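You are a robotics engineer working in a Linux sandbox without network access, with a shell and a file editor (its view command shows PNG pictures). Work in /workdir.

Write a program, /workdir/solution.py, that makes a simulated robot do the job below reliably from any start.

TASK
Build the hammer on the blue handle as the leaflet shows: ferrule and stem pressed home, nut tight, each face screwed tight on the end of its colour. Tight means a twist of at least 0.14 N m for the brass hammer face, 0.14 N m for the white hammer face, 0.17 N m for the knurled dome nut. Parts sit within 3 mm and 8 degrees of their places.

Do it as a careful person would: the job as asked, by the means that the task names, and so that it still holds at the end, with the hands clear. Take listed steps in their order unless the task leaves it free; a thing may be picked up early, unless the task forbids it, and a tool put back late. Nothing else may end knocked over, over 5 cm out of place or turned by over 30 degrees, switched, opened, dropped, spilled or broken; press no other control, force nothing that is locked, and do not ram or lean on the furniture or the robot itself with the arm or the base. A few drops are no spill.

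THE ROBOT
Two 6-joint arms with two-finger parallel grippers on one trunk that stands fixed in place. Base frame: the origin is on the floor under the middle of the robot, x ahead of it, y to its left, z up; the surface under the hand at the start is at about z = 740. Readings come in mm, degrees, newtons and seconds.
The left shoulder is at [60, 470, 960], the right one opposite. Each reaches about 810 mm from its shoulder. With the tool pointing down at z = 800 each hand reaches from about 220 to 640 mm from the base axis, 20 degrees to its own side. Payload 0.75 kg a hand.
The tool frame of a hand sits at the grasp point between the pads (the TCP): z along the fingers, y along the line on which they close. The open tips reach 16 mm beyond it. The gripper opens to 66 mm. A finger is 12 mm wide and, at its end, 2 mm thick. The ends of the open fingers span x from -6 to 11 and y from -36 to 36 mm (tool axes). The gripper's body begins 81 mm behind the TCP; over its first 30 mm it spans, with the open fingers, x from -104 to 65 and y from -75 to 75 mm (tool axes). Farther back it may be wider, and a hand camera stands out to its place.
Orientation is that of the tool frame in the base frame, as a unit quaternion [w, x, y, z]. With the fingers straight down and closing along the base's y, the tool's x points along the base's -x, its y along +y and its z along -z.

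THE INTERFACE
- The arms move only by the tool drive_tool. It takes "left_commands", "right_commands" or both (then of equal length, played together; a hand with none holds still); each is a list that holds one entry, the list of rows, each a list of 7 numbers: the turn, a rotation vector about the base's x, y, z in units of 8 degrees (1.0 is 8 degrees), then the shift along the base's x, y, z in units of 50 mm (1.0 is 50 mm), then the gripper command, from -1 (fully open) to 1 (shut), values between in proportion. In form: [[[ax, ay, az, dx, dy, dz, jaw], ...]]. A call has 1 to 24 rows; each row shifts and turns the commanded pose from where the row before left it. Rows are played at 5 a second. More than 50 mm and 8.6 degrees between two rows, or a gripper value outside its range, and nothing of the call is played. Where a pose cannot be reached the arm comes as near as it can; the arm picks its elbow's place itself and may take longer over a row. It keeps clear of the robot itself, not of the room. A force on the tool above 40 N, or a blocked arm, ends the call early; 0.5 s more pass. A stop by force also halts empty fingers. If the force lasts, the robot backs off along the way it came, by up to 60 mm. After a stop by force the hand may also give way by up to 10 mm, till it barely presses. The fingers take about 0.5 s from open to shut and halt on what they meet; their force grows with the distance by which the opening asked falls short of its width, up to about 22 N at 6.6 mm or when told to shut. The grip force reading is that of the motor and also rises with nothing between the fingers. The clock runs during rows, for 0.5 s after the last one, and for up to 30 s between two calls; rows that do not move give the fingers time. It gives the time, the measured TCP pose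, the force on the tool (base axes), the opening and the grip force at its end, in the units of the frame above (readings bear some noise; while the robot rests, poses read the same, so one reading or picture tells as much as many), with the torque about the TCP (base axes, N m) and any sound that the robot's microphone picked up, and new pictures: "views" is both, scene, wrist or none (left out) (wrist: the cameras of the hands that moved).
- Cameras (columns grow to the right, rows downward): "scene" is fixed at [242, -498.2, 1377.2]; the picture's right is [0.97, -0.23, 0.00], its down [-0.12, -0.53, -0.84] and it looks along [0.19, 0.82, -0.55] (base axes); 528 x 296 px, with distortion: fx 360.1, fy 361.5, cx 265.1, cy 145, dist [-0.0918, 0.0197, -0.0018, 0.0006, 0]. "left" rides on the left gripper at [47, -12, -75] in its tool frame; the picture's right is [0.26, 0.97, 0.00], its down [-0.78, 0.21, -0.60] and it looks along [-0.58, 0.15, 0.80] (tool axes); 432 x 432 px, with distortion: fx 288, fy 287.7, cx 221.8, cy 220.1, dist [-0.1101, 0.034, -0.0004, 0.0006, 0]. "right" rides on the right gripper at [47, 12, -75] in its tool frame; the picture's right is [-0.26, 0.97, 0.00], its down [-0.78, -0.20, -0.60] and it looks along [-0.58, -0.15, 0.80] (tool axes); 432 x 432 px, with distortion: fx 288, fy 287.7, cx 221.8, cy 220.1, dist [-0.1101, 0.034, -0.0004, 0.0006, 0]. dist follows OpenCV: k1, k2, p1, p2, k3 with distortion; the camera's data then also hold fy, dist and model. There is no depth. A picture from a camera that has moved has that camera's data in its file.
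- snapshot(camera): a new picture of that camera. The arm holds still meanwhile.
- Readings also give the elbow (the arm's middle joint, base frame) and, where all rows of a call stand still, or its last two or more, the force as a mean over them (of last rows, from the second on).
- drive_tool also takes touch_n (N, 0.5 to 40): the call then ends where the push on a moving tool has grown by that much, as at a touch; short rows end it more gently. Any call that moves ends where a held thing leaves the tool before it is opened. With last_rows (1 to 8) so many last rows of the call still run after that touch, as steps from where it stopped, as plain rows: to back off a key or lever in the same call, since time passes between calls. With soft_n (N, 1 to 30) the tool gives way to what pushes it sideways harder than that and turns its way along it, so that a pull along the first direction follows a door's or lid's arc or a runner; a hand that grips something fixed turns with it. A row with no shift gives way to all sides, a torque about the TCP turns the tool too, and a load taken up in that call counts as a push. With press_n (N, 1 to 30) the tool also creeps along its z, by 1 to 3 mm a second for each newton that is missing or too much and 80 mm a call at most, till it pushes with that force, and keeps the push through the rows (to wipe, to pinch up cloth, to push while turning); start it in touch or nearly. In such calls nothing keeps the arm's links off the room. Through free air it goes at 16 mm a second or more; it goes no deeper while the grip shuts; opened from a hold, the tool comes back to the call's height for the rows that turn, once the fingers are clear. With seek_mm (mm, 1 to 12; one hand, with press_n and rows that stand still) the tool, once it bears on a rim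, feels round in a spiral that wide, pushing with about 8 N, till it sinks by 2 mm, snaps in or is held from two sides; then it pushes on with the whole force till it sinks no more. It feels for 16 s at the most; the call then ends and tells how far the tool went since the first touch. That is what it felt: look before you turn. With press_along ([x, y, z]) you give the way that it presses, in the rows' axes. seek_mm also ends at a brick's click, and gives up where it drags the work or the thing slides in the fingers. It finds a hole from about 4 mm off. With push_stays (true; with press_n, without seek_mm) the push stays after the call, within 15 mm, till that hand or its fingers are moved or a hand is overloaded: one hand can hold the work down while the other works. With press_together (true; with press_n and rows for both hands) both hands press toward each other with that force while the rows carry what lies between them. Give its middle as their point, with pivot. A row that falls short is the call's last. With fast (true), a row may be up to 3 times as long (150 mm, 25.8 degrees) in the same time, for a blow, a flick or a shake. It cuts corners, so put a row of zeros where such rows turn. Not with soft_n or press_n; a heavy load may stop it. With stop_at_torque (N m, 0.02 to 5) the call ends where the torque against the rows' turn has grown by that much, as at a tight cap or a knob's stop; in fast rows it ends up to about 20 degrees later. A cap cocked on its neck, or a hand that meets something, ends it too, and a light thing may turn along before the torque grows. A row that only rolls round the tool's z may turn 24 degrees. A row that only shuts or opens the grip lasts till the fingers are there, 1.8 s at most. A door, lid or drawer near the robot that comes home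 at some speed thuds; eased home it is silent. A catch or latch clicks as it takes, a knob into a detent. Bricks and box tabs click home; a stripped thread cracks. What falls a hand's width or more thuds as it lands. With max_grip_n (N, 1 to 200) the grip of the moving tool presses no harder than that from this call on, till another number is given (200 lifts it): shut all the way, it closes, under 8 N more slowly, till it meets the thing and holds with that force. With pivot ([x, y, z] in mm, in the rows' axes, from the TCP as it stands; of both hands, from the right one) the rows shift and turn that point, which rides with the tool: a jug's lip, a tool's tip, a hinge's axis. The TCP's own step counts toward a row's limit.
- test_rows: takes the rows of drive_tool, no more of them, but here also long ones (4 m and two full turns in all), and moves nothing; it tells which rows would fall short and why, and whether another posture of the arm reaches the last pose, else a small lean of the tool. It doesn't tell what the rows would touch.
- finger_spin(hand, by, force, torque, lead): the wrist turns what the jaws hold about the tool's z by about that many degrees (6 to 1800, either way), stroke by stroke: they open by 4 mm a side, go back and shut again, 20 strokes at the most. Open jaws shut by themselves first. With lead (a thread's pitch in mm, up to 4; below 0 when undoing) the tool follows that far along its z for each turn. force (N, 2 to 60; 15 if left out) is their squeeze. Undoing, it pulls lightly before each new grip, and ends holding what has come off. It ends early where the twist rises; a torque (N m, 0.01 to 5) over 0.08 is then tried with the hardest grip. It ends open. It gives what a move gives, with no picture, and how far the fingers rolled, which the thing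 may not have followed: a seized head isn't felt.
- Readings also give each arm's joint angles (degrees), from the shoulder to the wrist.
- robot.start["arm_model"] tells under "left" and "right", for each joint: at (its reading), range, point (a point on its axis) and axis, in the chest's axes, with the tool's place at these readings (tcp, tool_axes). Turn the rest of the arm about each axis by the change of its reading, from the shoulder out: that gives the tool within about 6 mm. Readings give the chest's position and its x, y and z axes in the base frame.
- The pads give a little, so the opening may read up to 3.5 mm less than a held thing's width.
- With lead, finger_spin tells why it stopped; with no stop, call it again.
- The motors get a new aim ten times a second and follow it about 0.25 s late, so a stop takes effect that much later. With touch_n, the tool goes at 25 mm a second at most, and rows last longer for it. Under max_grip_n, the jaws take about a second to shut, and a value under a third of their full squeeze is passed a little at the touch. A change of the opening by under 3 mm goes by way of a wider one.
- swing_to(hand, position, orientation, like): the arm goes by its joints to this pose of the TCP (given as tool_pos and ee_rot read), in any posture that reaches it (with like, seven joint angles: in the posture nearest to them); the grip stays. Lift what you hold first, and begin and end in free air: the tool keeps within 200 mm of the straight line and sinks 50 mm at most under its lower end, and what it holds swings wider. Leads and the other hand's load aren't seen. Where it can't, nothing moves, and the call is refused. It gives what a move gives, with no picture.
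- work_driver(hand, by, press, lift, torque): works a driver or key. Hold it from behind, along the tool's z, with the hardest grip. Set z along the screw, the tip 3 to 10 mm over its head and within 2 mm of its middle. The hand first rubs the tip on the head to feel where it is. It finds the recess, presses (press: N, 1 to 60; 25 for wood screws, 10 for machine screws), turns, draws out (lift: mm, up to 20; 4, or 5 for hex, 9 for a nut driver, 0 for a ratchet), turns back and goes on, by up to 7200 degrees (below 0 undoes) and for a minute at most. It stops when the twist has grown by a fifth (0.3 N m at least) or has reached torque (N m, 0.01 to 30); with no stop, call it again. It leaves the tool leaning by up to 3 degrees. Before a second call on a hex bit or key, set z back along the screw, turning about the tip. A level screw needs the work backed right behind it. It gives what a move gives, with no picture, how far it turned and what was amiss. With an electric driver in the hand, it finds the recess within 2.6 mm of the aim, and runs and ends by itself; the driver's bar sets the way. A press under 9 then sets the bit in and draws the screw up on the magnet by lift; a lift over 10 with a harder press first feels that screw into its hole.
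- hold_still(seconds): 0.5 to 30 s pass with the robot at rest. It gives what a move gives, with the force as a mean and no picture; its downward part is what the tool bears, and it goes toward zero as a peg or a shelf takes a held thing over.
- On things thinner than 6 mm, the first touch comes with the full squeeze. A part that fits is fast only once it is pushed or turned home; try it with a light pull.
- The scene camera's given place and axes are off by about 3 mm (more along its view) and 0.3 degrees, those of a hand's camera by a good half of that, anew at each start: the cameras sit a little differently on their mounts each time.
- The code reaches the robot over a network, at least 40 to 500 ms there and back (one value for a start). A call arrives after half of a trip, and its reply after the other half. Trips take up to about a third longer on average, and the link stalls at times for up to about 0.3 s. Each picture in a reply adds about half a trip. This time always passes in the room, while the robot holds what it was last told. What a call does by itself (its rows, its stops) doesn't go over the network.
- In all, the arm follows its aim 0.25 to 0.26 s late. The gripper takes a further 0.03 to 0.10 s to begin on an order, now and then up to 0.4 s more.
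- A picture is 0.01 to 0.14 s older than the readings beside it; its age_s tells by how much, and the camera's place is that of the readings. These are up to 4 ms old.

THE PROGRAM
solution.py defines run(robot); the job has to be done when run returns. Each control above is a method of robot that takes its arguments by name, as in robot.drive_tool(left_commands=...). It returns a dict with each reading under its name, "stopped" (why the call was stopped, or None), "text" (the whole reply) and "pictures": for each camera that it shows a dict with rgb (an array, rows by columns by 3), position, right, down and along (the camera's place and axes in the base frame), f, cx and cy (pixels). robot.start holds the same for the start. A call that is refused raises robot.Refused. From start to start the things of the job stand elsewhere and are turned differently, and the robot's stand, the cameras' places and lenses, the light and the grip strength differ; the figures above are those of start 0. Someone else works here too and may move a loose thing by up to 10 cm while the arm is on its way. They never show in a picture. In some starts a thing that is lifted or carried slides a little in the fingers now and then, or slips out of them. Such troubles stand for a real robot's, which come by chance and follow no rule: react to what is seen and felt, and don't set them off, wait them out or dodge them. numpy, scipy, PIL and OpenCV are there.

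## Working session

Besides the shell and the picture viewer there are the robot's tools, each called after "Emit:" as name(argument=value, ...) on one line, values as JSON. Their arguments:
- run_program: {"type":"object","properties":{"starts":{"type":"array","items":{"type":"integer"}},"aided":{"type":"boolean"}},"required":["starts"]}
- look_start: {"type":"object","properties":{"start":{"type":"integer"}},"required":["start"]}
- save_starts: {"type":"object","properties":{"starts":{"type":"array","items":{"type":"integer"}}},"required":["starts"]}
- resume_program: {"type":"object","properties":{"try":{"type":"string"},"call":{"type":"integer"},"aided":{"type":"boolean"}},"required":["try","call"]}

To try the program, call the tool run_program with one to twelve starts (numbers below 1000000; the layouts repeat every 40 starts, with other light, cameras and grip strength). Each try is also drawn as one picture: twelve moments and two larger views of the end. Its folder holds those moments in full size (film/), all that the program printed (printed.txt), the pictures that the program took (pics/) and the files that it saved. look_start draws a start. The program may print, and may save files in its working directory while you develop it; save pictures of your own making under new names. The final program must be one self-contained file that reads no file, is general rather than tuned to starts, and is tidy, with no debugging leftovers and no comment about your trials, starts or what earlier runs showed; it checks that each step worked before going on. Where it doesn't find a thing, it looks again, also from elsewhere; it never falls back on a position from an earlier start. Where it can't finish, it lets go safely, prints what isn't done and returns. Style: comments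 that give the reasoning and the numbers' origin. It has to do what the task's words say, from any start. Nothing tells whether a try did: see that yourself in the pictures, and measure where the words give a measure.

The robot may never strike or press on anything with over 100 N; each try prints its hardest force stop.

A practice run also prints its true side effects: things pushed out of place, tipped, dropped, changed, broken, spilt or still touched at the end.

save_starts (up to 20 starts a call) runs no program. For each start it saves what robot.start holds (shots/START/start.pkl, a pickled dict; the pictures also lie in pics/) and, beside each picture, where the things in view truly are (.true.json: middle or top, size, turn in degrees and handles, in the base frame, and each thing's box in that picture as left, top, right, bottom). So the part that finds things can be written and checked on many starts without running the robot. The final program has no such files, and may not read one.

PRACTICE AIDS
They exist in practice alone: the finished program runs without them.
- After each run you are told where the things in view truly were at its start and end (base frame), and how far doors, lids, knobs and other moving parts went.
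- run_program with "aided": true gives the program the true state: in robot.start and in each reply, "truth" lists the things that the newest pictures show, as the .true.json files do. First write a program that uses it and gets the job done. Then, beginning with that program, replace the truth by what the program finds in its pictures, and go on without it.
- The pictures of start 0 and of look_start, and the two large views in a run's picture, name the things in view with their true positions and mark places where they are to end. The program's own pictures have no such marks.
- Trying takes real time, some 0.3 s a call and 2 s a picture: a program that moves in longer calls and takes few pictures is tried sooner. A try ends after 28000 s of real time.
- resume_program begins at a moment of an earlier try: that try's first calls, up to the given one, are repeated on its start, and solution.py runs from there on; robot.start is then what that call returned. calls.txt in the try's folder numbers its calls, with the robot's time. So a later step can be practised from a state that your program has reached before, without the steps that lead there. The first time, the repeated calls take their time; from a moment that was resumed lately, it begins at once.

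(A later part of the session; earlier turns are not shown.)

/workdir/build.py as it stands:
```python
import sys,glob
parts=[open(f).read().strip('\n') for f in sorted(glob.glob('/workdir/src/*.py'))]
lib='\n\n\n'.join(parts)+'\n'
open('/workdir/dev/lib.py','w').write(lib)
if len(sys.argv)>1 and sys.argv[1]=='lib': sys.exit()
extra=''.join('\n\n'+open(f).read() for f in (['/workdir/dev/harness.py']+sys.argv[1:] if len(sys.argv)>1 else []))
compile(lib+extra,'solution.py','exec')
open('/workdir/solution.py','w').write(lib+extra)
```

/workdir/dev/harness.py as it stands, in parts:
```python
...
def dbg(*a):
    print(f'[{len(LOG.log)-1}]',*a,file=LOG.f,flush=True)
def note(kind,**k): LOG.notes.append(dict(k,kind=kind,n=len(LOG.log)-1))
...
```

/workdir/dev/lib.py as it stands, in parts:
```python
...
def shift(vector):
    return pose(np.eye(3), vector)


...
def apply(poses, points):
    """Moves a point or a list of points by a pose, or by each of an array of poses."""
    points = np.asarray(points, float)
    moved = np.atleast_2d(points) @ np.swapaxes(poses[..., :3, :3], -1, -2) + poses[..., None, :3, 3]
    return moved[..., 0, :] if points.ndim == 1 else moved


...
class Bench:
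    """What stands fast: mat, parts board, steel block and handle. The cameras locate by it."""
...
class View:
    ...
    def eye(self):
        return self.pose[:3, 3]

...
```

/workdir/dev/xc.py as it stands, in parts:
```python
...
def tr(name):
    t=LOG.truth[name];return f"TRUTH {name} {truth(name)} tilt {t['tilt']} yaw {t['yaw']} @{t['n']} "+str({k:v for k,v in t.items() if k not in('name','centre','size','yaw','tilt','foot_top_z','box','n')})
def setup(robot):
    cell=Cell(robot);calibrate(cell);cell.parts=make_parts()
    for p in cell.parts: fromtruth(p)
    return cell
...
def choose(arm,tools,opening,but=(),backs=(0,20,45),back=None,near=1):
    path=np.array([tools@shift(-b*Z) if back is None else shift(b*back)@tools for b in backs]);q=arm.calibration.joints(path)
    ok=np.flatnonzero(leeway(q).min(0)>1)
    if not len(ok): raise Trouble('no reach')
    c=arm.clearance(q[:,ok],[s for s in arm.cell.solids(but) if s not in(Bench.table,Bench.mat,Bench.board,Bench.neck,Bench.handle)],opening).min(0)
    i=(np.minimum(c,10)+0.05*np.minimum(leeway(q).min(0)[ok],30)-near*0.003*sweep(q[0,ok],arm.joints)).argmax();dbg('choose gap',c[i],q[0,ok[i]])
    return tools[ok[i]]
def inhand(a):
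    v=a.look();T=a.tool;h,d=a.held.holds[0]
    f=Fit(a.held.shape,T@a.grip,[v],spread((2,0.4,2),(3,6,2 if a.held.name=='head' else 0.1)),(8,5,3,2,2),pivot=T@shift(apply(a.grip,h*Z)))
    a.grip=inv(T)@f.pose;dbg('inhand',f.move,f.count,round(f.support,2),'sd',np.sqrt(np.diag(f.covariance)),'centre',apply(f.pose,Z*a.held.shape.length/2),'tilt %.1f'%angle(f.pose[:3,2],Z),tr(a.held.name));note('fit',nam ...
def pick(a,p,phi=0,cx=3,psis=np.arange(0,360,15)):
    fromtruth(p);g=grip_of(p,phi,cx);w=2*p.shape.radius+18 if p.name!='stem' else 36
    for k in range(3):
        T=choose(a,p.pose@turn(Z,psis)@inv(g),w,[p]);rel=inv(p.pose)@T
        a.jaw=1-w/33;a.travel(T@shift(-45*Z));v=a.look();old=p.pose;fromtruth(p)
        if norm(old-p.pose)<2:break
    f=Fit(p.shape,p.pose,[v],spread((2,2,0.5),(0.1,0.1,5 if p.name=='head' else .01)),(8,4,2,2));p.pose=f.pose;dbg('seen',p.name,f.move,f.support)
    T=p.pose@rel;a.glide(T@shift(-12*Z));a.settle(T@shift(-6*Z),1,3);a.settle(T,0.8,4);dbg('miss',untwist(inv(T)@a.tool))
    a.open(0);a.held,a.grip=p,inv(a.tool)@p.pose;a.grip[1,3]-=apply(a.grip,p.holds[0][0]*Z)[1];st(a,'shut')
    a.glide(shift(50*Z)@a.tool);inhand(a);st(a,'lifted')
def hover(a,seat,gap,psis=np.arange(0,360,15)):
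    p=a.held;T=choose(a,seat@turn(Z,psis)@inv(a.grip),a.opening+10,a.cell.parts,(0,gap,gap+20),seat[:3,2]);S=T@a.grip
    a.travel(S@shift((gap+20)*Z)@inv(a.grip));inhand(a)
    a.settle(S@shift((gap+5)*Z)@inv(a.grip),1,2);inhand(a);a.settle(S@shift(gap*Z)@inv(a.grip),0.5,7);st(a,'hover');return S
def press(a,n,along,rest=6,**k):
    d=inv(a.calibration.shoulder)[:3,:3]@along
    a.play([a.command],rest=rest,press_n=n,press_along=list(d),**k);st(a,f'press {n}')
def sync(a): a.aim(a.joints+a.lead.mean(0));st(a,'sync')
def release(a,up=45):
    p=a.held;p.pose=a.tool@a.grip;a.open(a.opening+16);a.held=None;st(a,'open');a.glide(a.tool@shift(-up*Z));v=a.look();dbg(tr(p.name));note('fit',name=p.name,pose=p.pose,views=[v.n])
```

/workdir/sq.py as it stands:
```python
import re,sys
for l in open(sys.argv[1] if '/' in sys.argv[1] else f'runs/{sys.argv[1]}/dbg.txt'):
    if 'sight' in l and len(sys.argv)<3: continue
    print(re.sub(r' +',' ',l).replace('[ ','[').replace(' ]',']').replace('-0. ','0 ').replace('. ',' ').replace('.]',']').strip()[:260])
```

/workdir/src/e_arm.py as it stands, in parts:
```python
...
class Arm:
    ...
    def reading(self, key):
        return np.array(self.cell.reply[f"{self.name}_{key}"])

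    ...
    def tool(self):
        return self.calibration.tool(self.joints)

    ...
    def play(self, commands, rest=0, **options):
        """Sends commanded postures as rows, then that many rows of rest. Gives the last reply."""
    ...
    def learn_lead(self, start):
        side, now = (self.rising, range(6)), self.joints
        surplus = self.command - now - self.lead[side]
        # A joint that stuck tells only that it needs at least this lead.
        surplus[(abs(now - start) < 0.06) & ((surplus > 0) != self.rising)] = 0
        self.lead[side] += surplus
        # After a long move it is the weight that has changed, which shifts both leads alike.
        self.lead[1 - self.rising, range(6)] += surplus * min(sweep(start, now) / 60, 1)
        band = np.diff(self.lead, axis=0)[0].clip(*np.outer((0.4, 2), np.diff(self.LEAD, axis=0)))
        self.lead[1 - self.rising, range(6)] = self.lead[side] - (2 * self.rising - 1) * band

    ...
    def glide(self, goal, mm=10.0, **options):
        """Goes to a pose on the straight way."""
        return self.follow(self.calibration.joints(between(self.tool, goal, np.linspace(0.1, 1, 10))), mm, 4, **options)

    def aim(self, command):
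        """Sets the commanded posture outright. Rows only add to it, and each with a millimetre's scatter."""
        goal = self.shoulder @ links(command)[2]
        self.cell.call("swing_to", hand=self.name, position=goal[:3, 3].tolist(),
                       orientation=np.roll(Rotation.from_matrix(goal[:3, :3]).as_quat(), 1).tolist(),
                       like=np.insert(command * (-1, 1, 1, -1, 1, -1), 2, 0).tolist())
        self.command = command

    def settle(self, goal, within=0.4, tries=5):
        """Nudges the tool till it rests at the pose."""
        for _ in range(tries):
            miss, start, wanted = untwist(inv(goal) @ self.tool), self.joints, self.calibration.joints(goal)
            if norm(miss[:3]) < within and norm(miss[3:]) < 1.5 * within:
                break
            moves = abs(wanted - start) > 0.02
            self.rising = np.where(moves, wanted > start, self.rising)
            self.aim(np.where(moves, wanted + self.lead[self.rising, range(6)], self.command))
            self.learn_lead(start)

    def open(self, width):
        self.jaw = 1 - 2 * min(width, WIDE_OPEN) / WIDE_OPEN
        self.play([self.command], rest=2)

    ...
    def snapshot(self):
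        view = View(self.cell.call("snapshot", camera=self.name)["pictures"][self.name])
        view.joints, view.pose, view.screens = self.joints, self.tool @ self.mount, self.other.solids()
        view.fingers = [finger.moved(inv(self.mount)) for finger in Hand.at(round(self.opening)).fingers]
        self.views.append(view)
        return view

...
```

```bash
cd /workdir
python3 - <<'E'
s=open('src/e_arm.py').read()
s=s.replace('''like=np.insert(command * (-1, 1, 1, -1, 1, -1), 2, 0).tolist())''','''like=self.reading("joint angles").tolist())''')
a=s.index("    def settle(");b=s.index("    def open(")
s=s[:a]+'''    def centre(self, point, line, within, tries=6):
        """Brings a point of the tool onto a pose's z axis. Only the wrist bends, as it sticks the least."""
        for attempt in range(tries + 1):
            joints = self.joints + np.r_[np.zeros((1, 6)), np.eye(6)[3:5]]
            miss, *bent = apply(inv(line) @ self.calibration.tool(joints), point)[:, :2]
            if norm(miss) < within or attempt == tries:
                return miss
            bend = np.linalg.lstsq((bent - miss).T, -miss, rcond=0.2)[0].clip(-1.5, 1.5)
            self.play([self.command + np.r_[0, 0, 0, bend, 0]], rest=1)

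'''+s[b:]
s=s.replace("surplus = self.command - now - self.lead[side]","surplus = (self.command - now).clip(self.LEAD[0] - 0.8, self.LEAD[1] + 0.8) - self.lead[side]")
s=s.replace("self.lead[side] += surplus\n","surplus /= 2  # the motors' aims scatter by a third of a degree\n        self.lead[side] += surplus\n")
open('src/e_arm.py','w').write(s)
s=open('dev/xc.py').read()
s=s.replace("if s not in(Bench.table,Bench.mat,Bench.board,Bench.neck,Bench.handle)]","if s not in(Bench.table,Bench.mat,Bench.board)+((Bench.neck,Bench.handle) if back is not None else ())]")
s=s.replace("a.glide(T@shift(-12*Z));a.settle(T@shift(-6*Z),1,3);a.settle(T,0.8,4);","a.glide(T@shift(-22*Z));a.centre(0*Z,T,1.5);a.glide(T@shift(-3*Z),5);a.glide(T);a.centre(0*Z,T,0.8,3);")
s=s.replace("a.settle(S@shift((gap+5)*Z)@inv(a.grip),1,2);inhand(a);a.settle(S@shift(gap*Z)@inv(a.grip),0.5,7);","a.glide(S@shift((gap+1)*Z)@inv(a.grip),5);inhand(a);a.centre(a.grip[:3,3],S,0.6);")
s=s.replace("def setup(robot):","def setup(robot):\n    global cell")
s+='''
def dip(a,mm):
    """J2 only, down by mm"""
    q=a.joints;k=(a.calibration.tool(q+np.eye(6)[1])-a.tool)[2,3];c=a.command.copy();c[1]=q[1]-mm/k+a.lead[int(mm>0),1]
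    a.play(np.linspace(a.command,c,5)[1:],rest=3)
def pecks(a,S,mouth,n,spread_=2.5,deep=7):
    rng=np.random.default_rng(1);S=shift(S[:3,3])
    for k in range(n):
        a.centre(a.grip[:3,3],S@shift([*rng.uniform(-spread_,spread_,2),0]),1,2);p0=(a.tool@a.grip)[:3,3]
        dip(a,p0[2]-mouth+deep);p1=(a.tool@a.grip)[:3,3];F=a.reading('ft_force')
        dbg('peck',a.held.name,p0-mouth*Z,'->',p1-mouth*Z,'Fz',F[2]);note('peck',name=a.held.name,p0=p0-mouth*Z,p1=p1-mouth*Z,F=F)
        dip(a,p1[2]-mouth-5)
        if (a.tool@a.grip)[2,3]<mouth+2: dip(a,-3)
        if k%5==4: inhand(a);dbg(tr('handle'))
'''
open('dev/xc.py','w').write(s)
E
cat > dev/x3.py <<'E'
def main(robot):
    cell=setup(robot);L,R=cell.arms;fe,stem,sl,head,nut,br,wh=cell.parts
    pick(L,fe);S=hover(L,shift(141.5*Z),16);pecks(L,S,153.5,20,2.5,5);L.centre(L.grip[:3,3],S,0.6)
    for n in(3,): press(L,n,-Z,12);L.snapshot();dbg(tr('ferrule'))
    sync(L);inhand(L);release(L)
    pick(L,stem);S=hover(L,shift(123.6*Z),34);pecks(L,S,153.5,30)
E
python3 build.py dev/xc.py dev/x3.py
```

```text
(no output)
```

Emit:
run_program(starts=[21,6], aided=true)

```text
start 21: the program ran to its end; ended at 511 s after 286 calls; force stops 0; side effects: hammer stem is still touched; picture: runs/018_start21/film.png
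truly, at the start (base frame, mm): copper neck sleeve middle [299.0, 323.0, 771.0], turned 120.0 degrees; black hammer head middle [427.0, -30.0, 775.0], turned 107.0 degrees; hammer ferrule middle [363.0, 14.0, 760.0], turned 17.0 degrees; steel hammer stem middle [379.0, 248.0, 806.0], turned -43.0 degrees; knurled dome nut middle [469.0, 90.0, 763.0], turned -26.0 degrees; brass hammer face middle [289.0, 122.0, 763.0], turned -101.0 degrees; white hammer face middle [396.0, 196.0, 763.0], turned 157.0 degrees; drilled hammer handle middle [385.0, 105.0, 833.0], turned -90.0 degrees; steel holding block middle [385.0, 105.0, 772.0], turned -90.0 degrees; hammer parts board middle [375.0, 105.0, 761.0], turned -90.0 degrees; orange tin lid middle [300.0, -198.0, 747.0], turned -90.0 degrees; orange tin lid middle [390.0, -198.0, 747.0], turned -90.0 degrees; small wax tin middle [300.0, -285.0, 758.0], turned -90.0 degrees; hammer leaflet middle [636.0, 88.0, 875.0], turned -93.0 degrees; small wax tin middle [390.0, -285.0, 758.0], turned -90.0 degrees; yellow duster middle [342.0, 537.0, 761.0], its own corners [[388.0, 429.0, 741.0], [382.0, 508.0, 741.0], [291.0, 626.0, 743.0], [341.0, 446.0, 750.0]], 19% lying open
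truly, at the end (base frame, mm): copper neck sleeve middle [299.0, 324.0, 771.0], turned 120.0 degrees; black hammer head middle [427.0, -29.0, 775.0], turned 107.0 degrees; hammer ferrule middle [384.0, 104.0, 909.0], turned 36.0 degrees; steel hammer stem middle [383.0, 103.0, 937.0], turned -119.0 degrees; knurled dome nut middle [469.0, 91.0, 763.0], turned -26.0 degrees; brass hammer face middle [289.0, 123.0, 763.0], turned -101.0 degrees; white hammer face middle [396.0, 197.0, 763.0], turned 157.0 degrees; drilled hammer handle middle [386.0, 106.0, 841.0], turned -88.0 degrees; steel holding block middle [387.0, 108.0, 772.0], turned -90.0 degrees; hammer parts board middle [375.0, 106.0, 761.0], turned -90.0 degrees; hammer leaflet middle [636.0, 88.0, 875.0], turned -93.0 degrees; polish bottle middle [390.0, -365.0, 783.0], turned -90.0 degrees; brown polish stand middle [490.0, -306.0, 755.0], turned -90.0 degrees; polish bottle middle [300.0, -365.0, 783.0], turned -90.0 degrees; small wax tin middle [390.0, -285.0, 758.0], turned -90.0 degrees; small wax tin middle [300.0, -285.0, 758.0], turned -90.0 degrees
calls 287 real 678 cpu 5

start 6: the program ran to its end; ended at 479 s after 289 calls; force stops 0; side effects: hammer stem is still touched; picture: runs/018_start6/film.png
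truly, at the start (base frame, mm): copper neck sleeve middle [393.0, 356.0, 771.0], turned -52.0 degrees; black hammer head middle [477.0, 20.0, 775.0], turned 99.0 degrees; hammer ferrule middle [326.0, 203.0, 760.0], turned -170.0 degrees; steel hammer stem middle [303.0, 302.0, 806.0], turned 76.0 degrees; knurled dome nut middle [438.0, -121.0, 749.0], turned 4.0 degrees; brass hammer face middle [328.0, 74.0, 763.0], turned 16.0 degrees; white hammer face middle [410.0, 13.0, 763.0], turned 33.0 degrees; drilled hammer handle middle [435.0, 155.0, 833.0], turned -90.0 degrees; orange tin lid middle [350.0, -148.0, 747.0], turned -90.0 degrees; orange tin lid middle [440.0, -159.0, 747.0], turned -99.0 degrees; steel holding block middle [435.0, 155.0, 772.0], turned -90.0 degrees; small wax tin middle [350.0, -235.0, 758.0], turned -90.0 degrees; small wax tin middle [440.0, -235.0, 758.0], turned -90.0 degrees; hammer parts board middle [425.0, 155.0, 761.0], turned -90.0 degrees; polish bottle middle [350.0, -315.0, 783.0], turned -90.0 degrees; polish bottle middle [440.0, -315.0, 783.0], turned -90.0 degrees
truly, at the end (base frame, mm): black hammer head middle [477.0, 20.0, 775.0], turned 105.0 degrees; hammer ferrule middle [527.0, 56.0, 760.0], turned -85.0 degrees; steel hammer stem middle [437.0, 150.0, 966.0], turned 62.0 degrees; knurled dome nut middle [438.0, -121.0, 749.0], turned 4.0 degrees; brass hammer face middle [328.0, 74.0, 763.0], turned 16.0 degrees; white hammer face middle [410.0, 13.0, 763.0], turned 33.0 degrees; drilled hammer handle middle [435.0, 155.0, 833.0], turned -91.0 degrees; steel holding block middle [435.0, 155.0, 772.0], turned -90.0 degrees; hammer parts board middle [425.0, 155.0, 761.0], turned -90.0 degrees; hammer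 leaflet middle [675.0, 162.0, 875.0], turned -91.0 degrees; polish bottle middle [440.0, -315.0, 783.0], turned -90.0 degrees; polish bottle middle [350.0, -315.0, 783.0], turned -90.0 degrees; small wax tin middle [440.0, -235.0, 758.0], turned -90.0 degrees; brown polish stand middle [540.0, -256.0, 755.0], turned -90.0 degrees; small wax tin middle [350.0, -235.0, 758.0], turned -90.0 degrees; orange tin lid middle [440.0, -159.0, 747.0], turned -99.0 degrees
calls 290 real 522 cpu 4
```

```bash
cd /workdir && python3 sq.py 018_start21 | cut -c1-200 | tail -n +5
```

```text
[28] choose gap 9.05943966546095 [-55.82 52.05 62.73 -3.15 64.35 50]
[30] seen ferrule [-0.06 0.08 -1.18 -0.01 -0.01 -0] 0.5070062568039225
[35] miss [0.07 -0.66 -0.27 0.19 0.03 0.06]
[36] shut left w 26.4 F [1.7 -2.6 4.3] T [0.04 0.15 0.04] lead [0.18 -0.53 -0.37 0 -0.06 0.14] part [-22.07 -90.91 -0.98] ax [-0.01 0.01 57.3]
[38] inhand [0.34 0.16 1.93 0.31 0.67 -0] 111 0.87 sd [0.07 0.04 0.15 0.29 0.26 0.1] centre [-22.95 -89.19 47.17] tilt 1.3 TRUTH ferrule [-23 -89 47] tilt 1 yaw 18.0 @38 {}
[38] lifted left w 26.4 F [-0.4 -0.2 -5.8] T [-0.04 -0.1 0.01] lead [0.22 -2.07 -1.29 -0.09 0.44 0.42] part [-22.99 -89.06 41.38] ax [0.36 -1.3 57.28]
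[38] choose gap 26.0 [-47.52 28.47 77.19 -3.31 72.79 43.43]
[40] inhand [-0.04 0.03 0.13 -0.05 -0.55 -0] 111 0.83 sd [0.07 0.04 0.15 0.3 0.28 0.1] centre [2.5 -1.42 185.89] tilt 0.8 TRUTH ferrule [3 -1 185] tilt 1 yaw 32.0 @40 {}
[42] inhand [0.01 0 0 0.12 -0.02 0] 109 0.89 sd [0.07 0.04 0.14 0.31 0.26 0.1] centre [0.9 0.01 166.72] tilt 0.3 TRUTH ferrule [1 0 166] tilt 1 yaw 33.0 @42 {}
[48] hover left w 26.4 F [-4.6 6.2 -0.1] T [0 -0.13 0.13] lead [-0.28 -0.71 -0.53 -0.15 -0.11 0.09] part [-1.09 1.43 156.65] ax [0.09 -0.47 57.29]
[51] peck ferrule [-0.7 4.26 2.75] -> [-0.42 3.54 0.35] Fz 4.5
[55] peck ferrule [-3.45 1.66 6.91] -> [-1.78 0.76 -0.06] Fz 5.4
[59] peck ferrule [0.09 -0.88 7.5] -> [-0.94 0.36 -4.11] Fz -0.6
[63] peck ferrule [3.27 -0.48 7.14] -> [2.74 0.04 0.32] Fz 2.8
[66] peck ferrule [0.21 -2.19 5.38] -> [0.13 -2.07 -0.17] Fz 6.4
[68] inhand [0.03 -0.01 -0.13 -0.09 1.06 0] 111 0.91 sd [0.07 0.04 0.15 0.29 0.26 0.1] centre [-0.21 -2.74 164.87] tilt 1.0 TRUTH ferrule [0 -2 164] tilt 1 yaw 33.0 @68 {}
[68] TRUTH handle [0 0 79] tilt 0 yaw -90.0 @68 {}
[70] peck ferrule [1.02 -0.68 5.83] -> [-0.11 1.26 -3.75] Fz 1.1
[74] peck ferrule [0.21 1.54 5.54] -> [-1.6 0.69 -1.34] Fz 2.1
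[78] peck ferrule [-0.49 -1.13 6.95] -> [-0.5 -0.57 -3.65] Fz 1.5
[82] peck ferrule [-1.85 -0.32 6.33] -> [-2.26 -0.83 0.16] Fz 3.8
[84] peck ferrule [-2.37 -0.9 5.44] -> [-1.71 -1.15 0.18] Fz 6.2
[86] inhand [-0.03 0 0 -0.17 -0.2 -0] 111 0.9 sd [0.07 0.04 0.14 0.3 0.25 0.1] centre [-2.2 -1.48 166.38] tilt 0.8 TRUTH ferrule [-2 -1 165] tilt 1 yaw 33.0 @86 {}
[86] TRUTH handle [0 0 79] tilt 0 yaw -90.0 @86 {}
[88] peck ferrule [0.81 -1.13 7.19] -> [0.19 0.21 -3.97] Fz 0.8
[92] peck ferrule [0.5 2.18 6.98] -> [0.49 2.73 0.65] Fz 5.6
[95] peck ferrule [2.05 1.86 6.35] -> [2.54 1.42 0.57] Fz 4.6
[98] peck ferrule [0.69 -0.9 6.65] -> [0.08 -0.08 -1.79] Fz 2.3
[101] peck ferrule [-1.99 2.08 6.49] -> [-1.24 1.81 0.38] Fz 3.0
[103] inhand [0.06 0.01 -0.12 -0.31 -0.7 0] 111 0.91 sd [0.07 0.04 0.14 0.3 0.27 0.1] centre [-1.89 2.11 163.56] tilt 1.5 TRUTH ferrule [-2 2 163] tilt 1 yaw 33.0 @103 {}
[103] TRUTH handle [0 0 79] tilt 0 yaw -90.0 @103 {}
[106] peck ferrule [-0.51 -1.43 8.16] -> [-1.42 -1.64 0.06] Fz 3.3
[109] peck ferrule [0.39 1.89 5.98] -> [0.95 1.84 0.62] Fz 5.3
[111] peck ferrule [-0.13 2.72 5.53] -> [1.05 2.33 0.46] Fz 4.8
[115] peck ferrule [-1.96 0.21 5.72] -> [-3.03 -0.61 0.27] Fz 3.6
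[118] peck ferrule [0.24 -2.91 5.92] -> [-0.49 -1.67 0.3] Fz 4.6
[120] inhand [-0.05 -0.01 0.05 0.24 -0.15 -0] 111 0.91 sd [0.07 0.04 0.14 0.29 0.26 0.1] centre [-0.35 -2.17 164.99] tilt 1.2 TRUTH ferrule [0 -2 164] tilt 1 yaw 33.0 @120 {}
[120] TRUTH handle [0 0 79] tilt 0 yaw -90.0 @120 {}
[125] press 3 left w 26.4 F [0.9 -1.9 3.8] T [0.17 -0.01 0.07] lead [0.01 -1.76 -4.04 -0.3 5.13 0.14] part [1.12 -1.22 143.2] ax [-2.22 0.86 57.25]
[126] TRUTH ferrule [0 -1 148] tilt 2 yaw 33.0 @126 {}
[127] sync left w 26.4 F [1.1 -0.8 -0.3] T [-0.06 0.02 -0.04] lead [-0.15 -1.37 -0.26 0.04 -0.22 -0.09] part [0.88 -0.95 142.92] ax [-2.06 0.69 57.25]
[128] inhand [0.06 0.04 0.19 0.1 -2.1 0] 109 0.69 sd [0.08 0.04 0.15 0.51 0.5 0.1] centre [0.72 -0.88 148.54] tilt 3.4 TRUTH ferrule [1 0 148] tilt 2 yaw 33.0 @128 {}
[129] open left w 42.4 F [6.6 -7.2 1] T [0.01 0.14 -0.08] lead [-0.15 -1.27 -0.51 -0.1 0.26 -0.14] tool [0.64 -3.81 162.81]
[131] TRUTH ferrule [0 0 148] tilt 0 yaw 33.0 @131 {}
[131] choose gap 23.848698547984377 [-33.92 18.03 109.94 -3.18 50.94 26.86]
[133] seen stem [0.79 -0.74 -1.11 -0.09 -0.09 -0] 0.7857953937982274
[137] miss [-0.51 -0.19 0.46 0.23 -0.23 -0.31]
[138] shut left w 8.4 F [-1 0.2 4.3] T [0.04 -0.02 -0.12] lead [0.28 -0.49 -0.15 -0.18 0.29 -0.26] part [-5.44 142.12 -1.11] ax [-0.09 0.09 57.3]
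[140] inhand [1.16 0.01 -0.99 -0.31 -0.75 0] 117 0.47 sd [0.31 0.14 0.56 0.14 0.23 0.1] centre [-6.43 144.28 101.78] tilt 0.4 TRUTH stem [-7 145 78] tilt 0 yaw -49.0 @140 {}
[140] lifted left w 6.5 F [0 -1 -5.8] T [-0.13 -0.02 0.08] lead [0.26 -1.78 -0.62 -0.19 -0.36 0.02] part [-6.11 144.14 49.79] ax [-0.36 0.16 57.29]
[140] choose gap 26.0 [-48 26.67 70.46 -2.8 82.27 87.49]
[142] inhand [0.5 -0.05 0.07 -0.3 0.06 -0] 118 0.49 sd [0.29 0.13 0.53 0.14 0.22 0.1] centre [2.43 0.62 228.85] tilt 0.4 TRUTH stem [4 2 205] tilt 1 yaw -124.0 @142 {}
[144] inhand [1.38 -0.4 -2.15 -1.3 -0.21 -0] 119 0.51 sd [0.28 0.11 0.48 0.11 0.22 0.1] centre [-1.49 -6.11 228.03] tilt 3.5 TRUTH stem [2 -1 204] tilt 10 yaw -123.0 @144 {}
[148] hover left w 6.5 F [1.7 -6.6 17.4] T [0.13 -0.09 -0.04] lead [0.88 0.67 0.84 0.59 0.13 -0.25] part [-0.2 -0.41 175.67] ax [-2.49 0.58 57.24]
[151] peck stem [-0.23 1.48 21.99] -> [1.28 1.54 21.46] Fz 24.4
[155] peck stem [-1.1 3.22 21.47] -> [-1.83 2.61 20.9] Fz 26.5
[159] peck stem [-0.92 -0.48 20.93] -> [-5.27 -4.39 19.4] Fz 26.5
[163] peck stem [-0.43 -2.61 19.77] -> [-0.19 -2.46 19.49] Fz 31.1
[165] peck stem [-0.18 -2.05 19.75] -> [0.4 -2.35 19.65] Fz 28.4
[167] inhand [0.63 -0.18 -0.1 0.11 -0.93 0] 119 0.49 sd [0.27 0.11 0.5 0.12 0.21 0.1] centre [-4.48 -2.29 225.56] tilt 3.3 TRUTH stem [-2 -1 203] tilt 15 yaw -122.0 @167 {}
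[167] TRUTH handle [0 0 80] tilt 4 yaw -86.0 @167 {}
[169] peck stem [0.95 -0.3 20.13] -> [1.78 0.31 20.12] Fz 26.3
[173] peck stem [0.9 1.69 20.71] -> [0.31 2.16 20.44] Fz 28.8
[177] peck stem [-0.95 1.22 20.58] -> [-1.02 -1.07 19.74] Fz 26.5
[180] peck stem [-1.47 -1.01 19.96] -> [-1.93 -1.17 19.42] Fz 28.6
[182] peck stem [-2.33 -1.69 19.46] -> [-2.34 -2.41 19] Fz 29.8
[184] inhand [0.69 -0.37 -2.18 -0.59 -0.19 -0] 125 0.47 sd [0.28 0.11 0.49 0.11 0.23 0.1] centre [-5.38 -2.2 227.06] tilt 2.6 TRUTH stem [-4 -2 202] tilt 16 yaw -122.0 @184 {}
[184] TRUTH handle [0 0 80] tilt 4 yaw -86.0 @184 {}
[187] peck stem [0.44 -0.54 22.16] -> [1.9 -1.31 21.82] Fz 26.8
[191] peck stem [0.75 1.57 22.17] -> [-0.03 2.23 21.91] Fz 28.0
[195] call drive_tool {} stopped= None heard: snap, snap
[195] peck stem [1.98 1.44 21.52] -> [14.05 19.47 -3.42] Fz 14.2
[200] peck stem [9.68 9.75 -3.32] -> [10.6 7.58 -3.8] Fz 5.9
[205] peck stem [-2.17 1.85 -3.5] -> [-1.78 1.09 -3.64] Fz 3.7
[208] inhand [-2.74 0.71 4.62 0.12 3.06 -0] 126 0.5 sd [0.29 0.12 0.5 0.11 0.23 0.1] centre [-1.5 0.35 197.64] tilt 2.1 TRUTH stem [-2 -2 176] tilt 1 yaw -124.0 @208 {}
[208] TRUTH handle [0 0 80] tilt 1 yaw -93.0 @208 {}
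[211] peck stem [-0.33 -1.8 -8.12] -> [-0.11 -2.33 -8.15] Fz -1.0
[216] peck stem [0.28 3.37 -1.44] -> [1.16 2.89 -8.13] Fz -0.1
[221] peck stem [1.83 2.76 -2.01] -> [-0.65 2.77 -8.1] Fz 0.5
[226] peck stem [-3.46 -0.1 0.31] -> [-3.44 -1.35 -7.62] Fz 2.9
[231] peck stem [-1.24 -2.25 -2.01] -> [0.89 -2.28 -7.9] Fz 3.8
[234] inhand [-0.96 -0.27 0.45 0.62 0.67 0] 127 0.49 sd [0.3 0.12 0.49 0.13 0.23 0.1] centre [-2.61 -1.8 204.02] tilt 2.4 TRUTH stem [-1 -2 182] tilt 2 yaw -121.0 @234 {}
[234] TRUTH handle [0 0 86] tilt 2 yaw -90.0 @234 {}
[237] peck stem [1.59 1.79 -1.13] -> [1.17 2.3 -8.18] Fz -0.5
[242] peck stem [1.46 0.23 -1.34] -> [0.26 -1.96 -7.68] Fz 5.5
[247] peck stem [2.85 -0.25 2.62] -> [2.37 0.32 -7.54] Fz 1.4
[252] peck stem [1.28 1.06 -0.89] -> [-0.53 1.52 -7.78] Fz 0.4
[257] peck stem [-2.43 3.19 -2.8] -> [-2.19 2.9 -7.67] Fz 1.1
[260] inhand [-0.87 0.33 2.2 0.03 3.16 0] 135 0.54 sd [0.27 0.1 0.45 0.1 0.2 0.1] centre [-2.62 0.81 202.3] tilt 5.6 TRUTH stem [-2 -2 182] tilt 1 yaw -120.0 @260 {}
[260] TRUTH handle [0 0 86] tilt 1 yaw -88.0 @260 {}
[263] peck stem [-0.08 2.48 -2.81] -> [-0.48 1.34 -9.14] Fz 0.3
[268] peck stem [-1.79 2.19 -0.72] -> [-3.01 2.8 -9] Fz 0.9
[273] peck stem [-1.28 -2.68 -0.56] -> [-1.4 -4.03 -9.05] Fz 5.7
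[278] peck stem [0.51 1.14 -1.51] -> [1.25 3.76 -8.67] Fz -2.9
[283] peck stem [1.03 0.68 0.05] -> [0.77 -0.87 -8.67] Fz 0.4
[286] inhand [-0.44 -0.07 2.88 1.24 2.52 -0] 139 0.56 sd [0.26 0.1 0.45 0.11 0.2 0.1] centre [-2.14 -3.16 201.57] tilt 7.3 TRUTH stem [-3 -3 183] tilt 2 yaw -119.0 @286 {}
[286] TRUTH handle [0 0 87] tilt 2 yaw -88.0 @286 {}
```

```bash
cd /workdir && python3 sq.py 018_start6 | sed 's/ sd \[[^]]*\]//; s/ lead \[[^]]*\]//; s/ T \[[^]]*\]//; s/ @.*//' | cut -c1-200 | tail -n +5
```

```text
[28] choose gap 15.400404847455825 [-46.11 26.87 112.99 1.64 40.18 15]
[30] seen ferrule [-0.32 0.22 -0.18 -0.01 -0.01 -0] 0.809569696913655
[35] miss [0.23 0.44 0.41 -0.2 -0.23 -0.22]
[36] shut left w 26.0 F [0.5 -1.3 1.3] part [-108.86 48.5 0.02] ax [-0.01 0.01 57.3]
[38] inhand [0.2 0.2 -0.22 0.18 0.24 0] 109 0.95 centre [-110.16 49.74 56.14] tilt 0.4 TRUTH ferrule [-110 50 56] tilt 0 yaw -169.0
[38] lifted left w 26.0 F [-0.1 -1.5 -5.3] part [-110.19 49.76 50.34] ax [0.37 -0.24 57.29]
[38] choose gap 26.0 [-40.96 30.13 74.92 1.87 74.41 19.58]
[40] inhand [-0.08 0.03 0.11 0.1 0.09 -0] 109 0.96 centre [1.08 -1.46 180.56] tilt 0.1 TRUTH ferrule [1 -1 180] tilt 0 yaw -169.0
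[42] inhand [0.01 -0.05 0.04 -0.25 -0.31 0] 108 0.91 centre [0.69 0.22 163.64] tilt 0.3 TRUTH ferrule [1 0 163] tilt 0 yaw -169.0
[44] hover left w 26.0 F [3.7 -3.8 2] part [-0.21 0.56 154.85] ax [-0.22 -0.08 57.3]
[47] peck ferrule [-0.39 3.97 0.44] -> [-0.28 3.67 0.14] Fz 5.8
[51] peck ferrule [-3.01 1.68 3.99] -> [-3.53 2.63 -0.1] Fz 2.6
[56] peck ferrule [-0.85 0.09 2.77] -> [0.31 -1.2 -0.03] Fz 3.6
[61] peck ferrule [1.1 -0.52 2.75] -> [0.95 0.5 -0.15] Fz 4.2
[64] peck ferrule [0.28 -2.36 4.28] -> [-0.04 -2.13 0] Fz 5.2
[66] inhand [0.02 0.01 -0.17 -0.02 0.57 0] 108 0.92 centre [0.45 -2.72 162.67] tilt 0.7 TRUTH ferrule [1 -3 162] tilt 1 yaw -167.0
[66] TRUTH handle [0 0 79] tilt 0 yaw -90.0
[68] peck ferrule [0.5 0.65 3.71] -> [-0.38 1.31 -3.15] Fz 0.7
[70] peck ferrule [-0.62 1.31 2.13] -> [-0.18 1.21 -2.75] Fz 0.7
[73] peck ferrule [-0.75 0.64 2.65] -> [-0.6 -0.24 -2.23] Fz 0.5
[76] peck ferrule [-1.7 -0.28 4.17] -> [-1.66 -0.28 0.38] Fz 2.5
[78] peck ferrule [-0.75 -1.33 4.47] -> [-1.3 -1 0.2] Fz 3.7
[81] inhand [0.02 0 0.02 -0.14 -0.4 0] 108 0.86 centre [-0.99 -0.97 160.78] tilt 0.5 TRUTH ferrule [-1 -1 160] tilt 0 yaw -167.0
[81] TRUTH handle [0 0 79] tilt 0 yaw -90.0
[83] peck ferrule [0.64 -1.6 1.65] -> [1.26 -1.45 -0.05] Fz 4.9
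[86] peck ferrule [-0.46 2.26 2.33] -> [0.24 2.22 0.23] Fz 4.4
[90] peck ferrule [3.94 -0.18 2.78] -> [3.57 0.11 0.19] Fz 4.1
[95] peck ferrule [-0.07 -1.01 3.05] -> [-1.01 -0.59 -0.13] Fz 3.4
[98] peck ferrule [-1.99 1.82 3.05] -> [-1.52 2 0.16] Fz 5.8
[101] inhand [-0.03 -0.01 -0.06 -0.05 0.14 0] 108 0.9 centre [-1.93 1.75 161.13] tilt 0.7 TRUTH ferrule [-2 2 161] tilt 1 yaw -167.0
[101] TRUTH handle [0 0 79] tilt 0 yaw -90.0
[103] peck ferrule [0.09 -1.79 3.23] -> [-0.05 -1.21 0.03] Fz 5.0
[106] peck ferrule [0.05 1.11 3.3] -> [0.43 1.72 0.3] Fz 5.7
[109] peck ferrule [0.26 1.65 3.1] -> [0.34 1.56 0.09] Fz 4.0
[113] peck ferrule [-2.74 -0.08 3.64] -> [-3.36 0.26 0.28] Fz 4.8
[116] peck ferrule [-0.64 -2.16 4.04] -> [-0.36 -1.84 -0.16] Fz 3.0
[118] inhand [0 0.01 -0.09 0.24 0.95 0] 109 0.92 centre [0.36 -2.78 163.81] tilt 0.3 TRUTH ferrule [1 -3 163] tilt 0 yaw -166.0
[118] TRUTH handle [0 0 79] tilt 0 yaw -90.0
[123] press 3 left w 25.8 F [6 -4.5 5.1] part [3.45 -3.07 153.86] ax [-1.05 0.74 57.28]
[124] TRUTH ferrule [3 -3 159] tilt 0 yaw -166.0
[125] sync left w 25.8 F [3.8 -3.7 0.6] part [2.92 -2.86 153.87] ax [-0.95 0.69 57.28]
[126] inhand [-0.02 0.01 -0.11 0.15 1.23 -0] 110 0.89 centre [2.83 -2.79 159.76] tilt 0.3 TRUTH ferrule [3 -3 159] tilt 0 yaw -166.0
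[127] open left w 41.8 F [-0.8 0.3 -0.5] tool [3.35 -4.85 171.39]
[129] TRUTH ferrule [5 -3 154] tilt 40 yaw -157.0
[129] choose gap 26.0 [-35.81 5.28 129.46 1.81 45.39 10.15]
[131] seen stem [0.94 -0.1 -0.97 0.06 -0.15 0] 0.8903120781928244
[135] miss [0.26 -0.27 0.44 0.29 0.05 -0.2]
[136] shut left w 8.6 F [2.9 -2.4 3.7] part [-130.97 146.98 -0.97] ax [-0.15 -0.06 57.3]
[138] inhand [-0.37 0.41 0.49 0.09 0.5 -0] 138 0.85 centre [-130.81 147.68 101.12] tilt 0.6 TRUTH stem [-132 148 103] tilt 0 yaw 76.0
[138] lifted left w 8.6 F [-0.4 -1.4 -5.9] part [-131.04 148.14 49.12] ax [0.26 -0.5 57.29]
[138] choose gap 26.0 [-40.8 27.9 68.24 1.53 83.59 20.12]
[140] inhand [0.7 -0.15 -1.09 0.17 -0.65 -0] 141 0.82 centre [-2.11 0.95 227.42] tilt 0.5 TRUTH stem [-2 1 227] tilt 0 yaw 61.0
[142] inhand [0.69 -0.13 -1.23 -0.18 -0.09 -0] 140 0.8 centre [1.1 -0.48 219.92] tilt 1.1 TRUTH stem [-1 -1 219] tilt 0 yaw 61.0
[148] hover left w 8.6 F [-6.9 5.6 6.9] part [-0.33 0.52 167.5] ax [-0.81 0.16 57.29]
[151] peck stem [1.02 2.11 14.16] -> [1.67 1 3.02] Fz 15.7
[155] peck stem [-2 1.87 3.55] -> [-1.83 1.06 2.96] Fz 14.7
[158] peck stem [-1.27 0.25 3.54] -> [-0.95 -0.46 0.17] Fz 11.3
[162] peck stem [0.74 -0.68 0.72] -> [0.14 -0.41 0.33] Fz 7.5
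[167] peck stem [2.4 -3.07 1.12] -> [1.61 -5.03 -1.15] Fz 7.9
[170] inhand [1.94 -0.94 -2.28 -1.97 3.85 0] 155 0.53 centre [-1.1 -0.38 207.11] tilt 3.9 TRUTH stem [-1 -1 216] tilt 16 yaw 62.0
[170] TRUTH handle [0 0 79] tilt 0 yaw -90.0
[173] peck stem [3.08 0 3.21] -> [1.54 1.45 -9.65] Fz 0.2
[178] peck stem [-2.54 2.2 -0.43] -> [-2.4 1.51 -9.98] Fz -4.2
[181] peck stem [-1.36 0.35 0.32] -> [-1.29 1.53 -9.69] Fz -0.6
[186] peck stem [-2.92 1.39 0.57] -> [-2.36 1.64 -9.76] Fz -0.3
[191] peck stem [-3.14 -2.17 -1.35] -> [-3.8 -1.48 -9.89] Fz 0.1
[194] inhand [1.48 -0.52 -2.26 -0.48 -1.17 -0] 153 0.59 centre [-2.09 -4.69 206.08] tilt 2.4 TRUTH stem [-1 -5 213] tilt 16 yaw 62.0
[194] TRUTH handle [0 0 79] tilt 0 yaw -91.0
[197] peck stem [2.16 -1.85 1.08] -> [2.2 -0.54 -7.38] Fz 1.3
[201] call drive_tool {} stopped= None heard: thud
[201] peck stem [-0.2 2.15 -1.08] -> [-0.5 2.93 -7.93] Fz -0.3
[206] peck stem [1.71 1.76 -0.82] -> [1.85 2.46 -7.99] Fz 3.7
[211] peck stem [1.02 -1.35 -2.32] -> [-1.34 -1.48 -8.39] Fz -0.1
[216] peck stem [-1.84 1.08 -0.85] -> [-1.12 2.96 -8.22] Fz 5.2
[219] inhand [0.26 -0.1 -0.37 -0.28 0.96 0] 156 0.54 centre [-1.78 0.34 204.68] tilt 4.4 TRUTH stem [-1 -1 211] tilt 18 yaw 62.0
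[219] TRUTH handle [0 0 79] tilt 0 yaw -91.0
[221] peck stem [-0.29 -1.06 -0.82] -> [0 -0.94 -7.81] Fz 2.3
[226] peck stem [0.49 1.6 -2.54] -> [1.77 2.21 -7.88] Fz 5.3
[230] peck stem [0.1 2.66 -2.06] -> [-1.06 3.54 -7.57] Fz -1.1
[234] peck stem [-2.04 1.07 -3.86] -> [-3.8 2.3 -7.83] Fz -0.4
[238] peck stem [-0.1 -2.64 0.02] -> [-1.76 -1.34 -7.76] Fz 2.3
[241] inhand [0.35 -0.06 -0.4 -0.06 -0.01 -0] 155 0.55 centre [-1.23 -4.85 202.81] tilt 3.2 TRUTH stem [0 -7 209] tilt 17 yaw 62.0
[241] TRUTH handle [0 0 79] tilt 0 yaw -91.0
[244] peck stem [0.34 3.69 -1.89] -> [1.43 3.29 -7.51] Fz 0.5
[249] peck stem [-0.36 -0.58 -3.18] -> [0.83 -1.68 -7.65] Fz 4.9
[254] peck stem [1.11 -1.24 0.03] -> [3.51 -0.42 -7.96] Fz 4.4
[258] peck stem [0.75 1.68 -2.36] -> [-1.41 2.95 -7.38] Fz -0.2
[262] peck stem [-1.25 1.98 -2.07] -> [-1.25 1.64 -7.4] Fz 6.0
[265] inhand [-0.48 0.07 0.52 0.1 0.81 -0] 156 0.56 centre [-2.17 -1.95 202.8] tilt 4.4 TRUTH stem [-1 -3 209] tilt 18 yaw 62.0
[265] TRUTH handle [0 0 79] tilt 0 yaw -91.0
[268] peck stem [2.56 1.42 -2.27] -> [2.29 1.04 -8.46] Fz 2.6
[273] peck stem [-2.88 1.83 -1.85] -> [-2.67 0.99 -7.48] Fz 2.6
[277] peck stem [-2.4 -1.8 -1.95] -> [-1.57 -1.47 -7.94] Fz -0.6
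[282] peck stem [2.03 3.65 -0.92] -> [3.2 3.31 -7.93] Fz -0.5
[286] peck stem [1.93 -0.82 -1.63] -> [1.63 -0.35 -8.22] Fz 2.4
[289] inhand [-0.03 0.03 -0.02 -0.01 0.04 -0] 156 0.54 centre [0.13 -3.21 205.58] tilt 4.1 TRUTH stem [2 -5 212] tilt 18 yaw 62.0
[289] TRUTH handle [0 0 79] tilt 0 yaw -91.0
```

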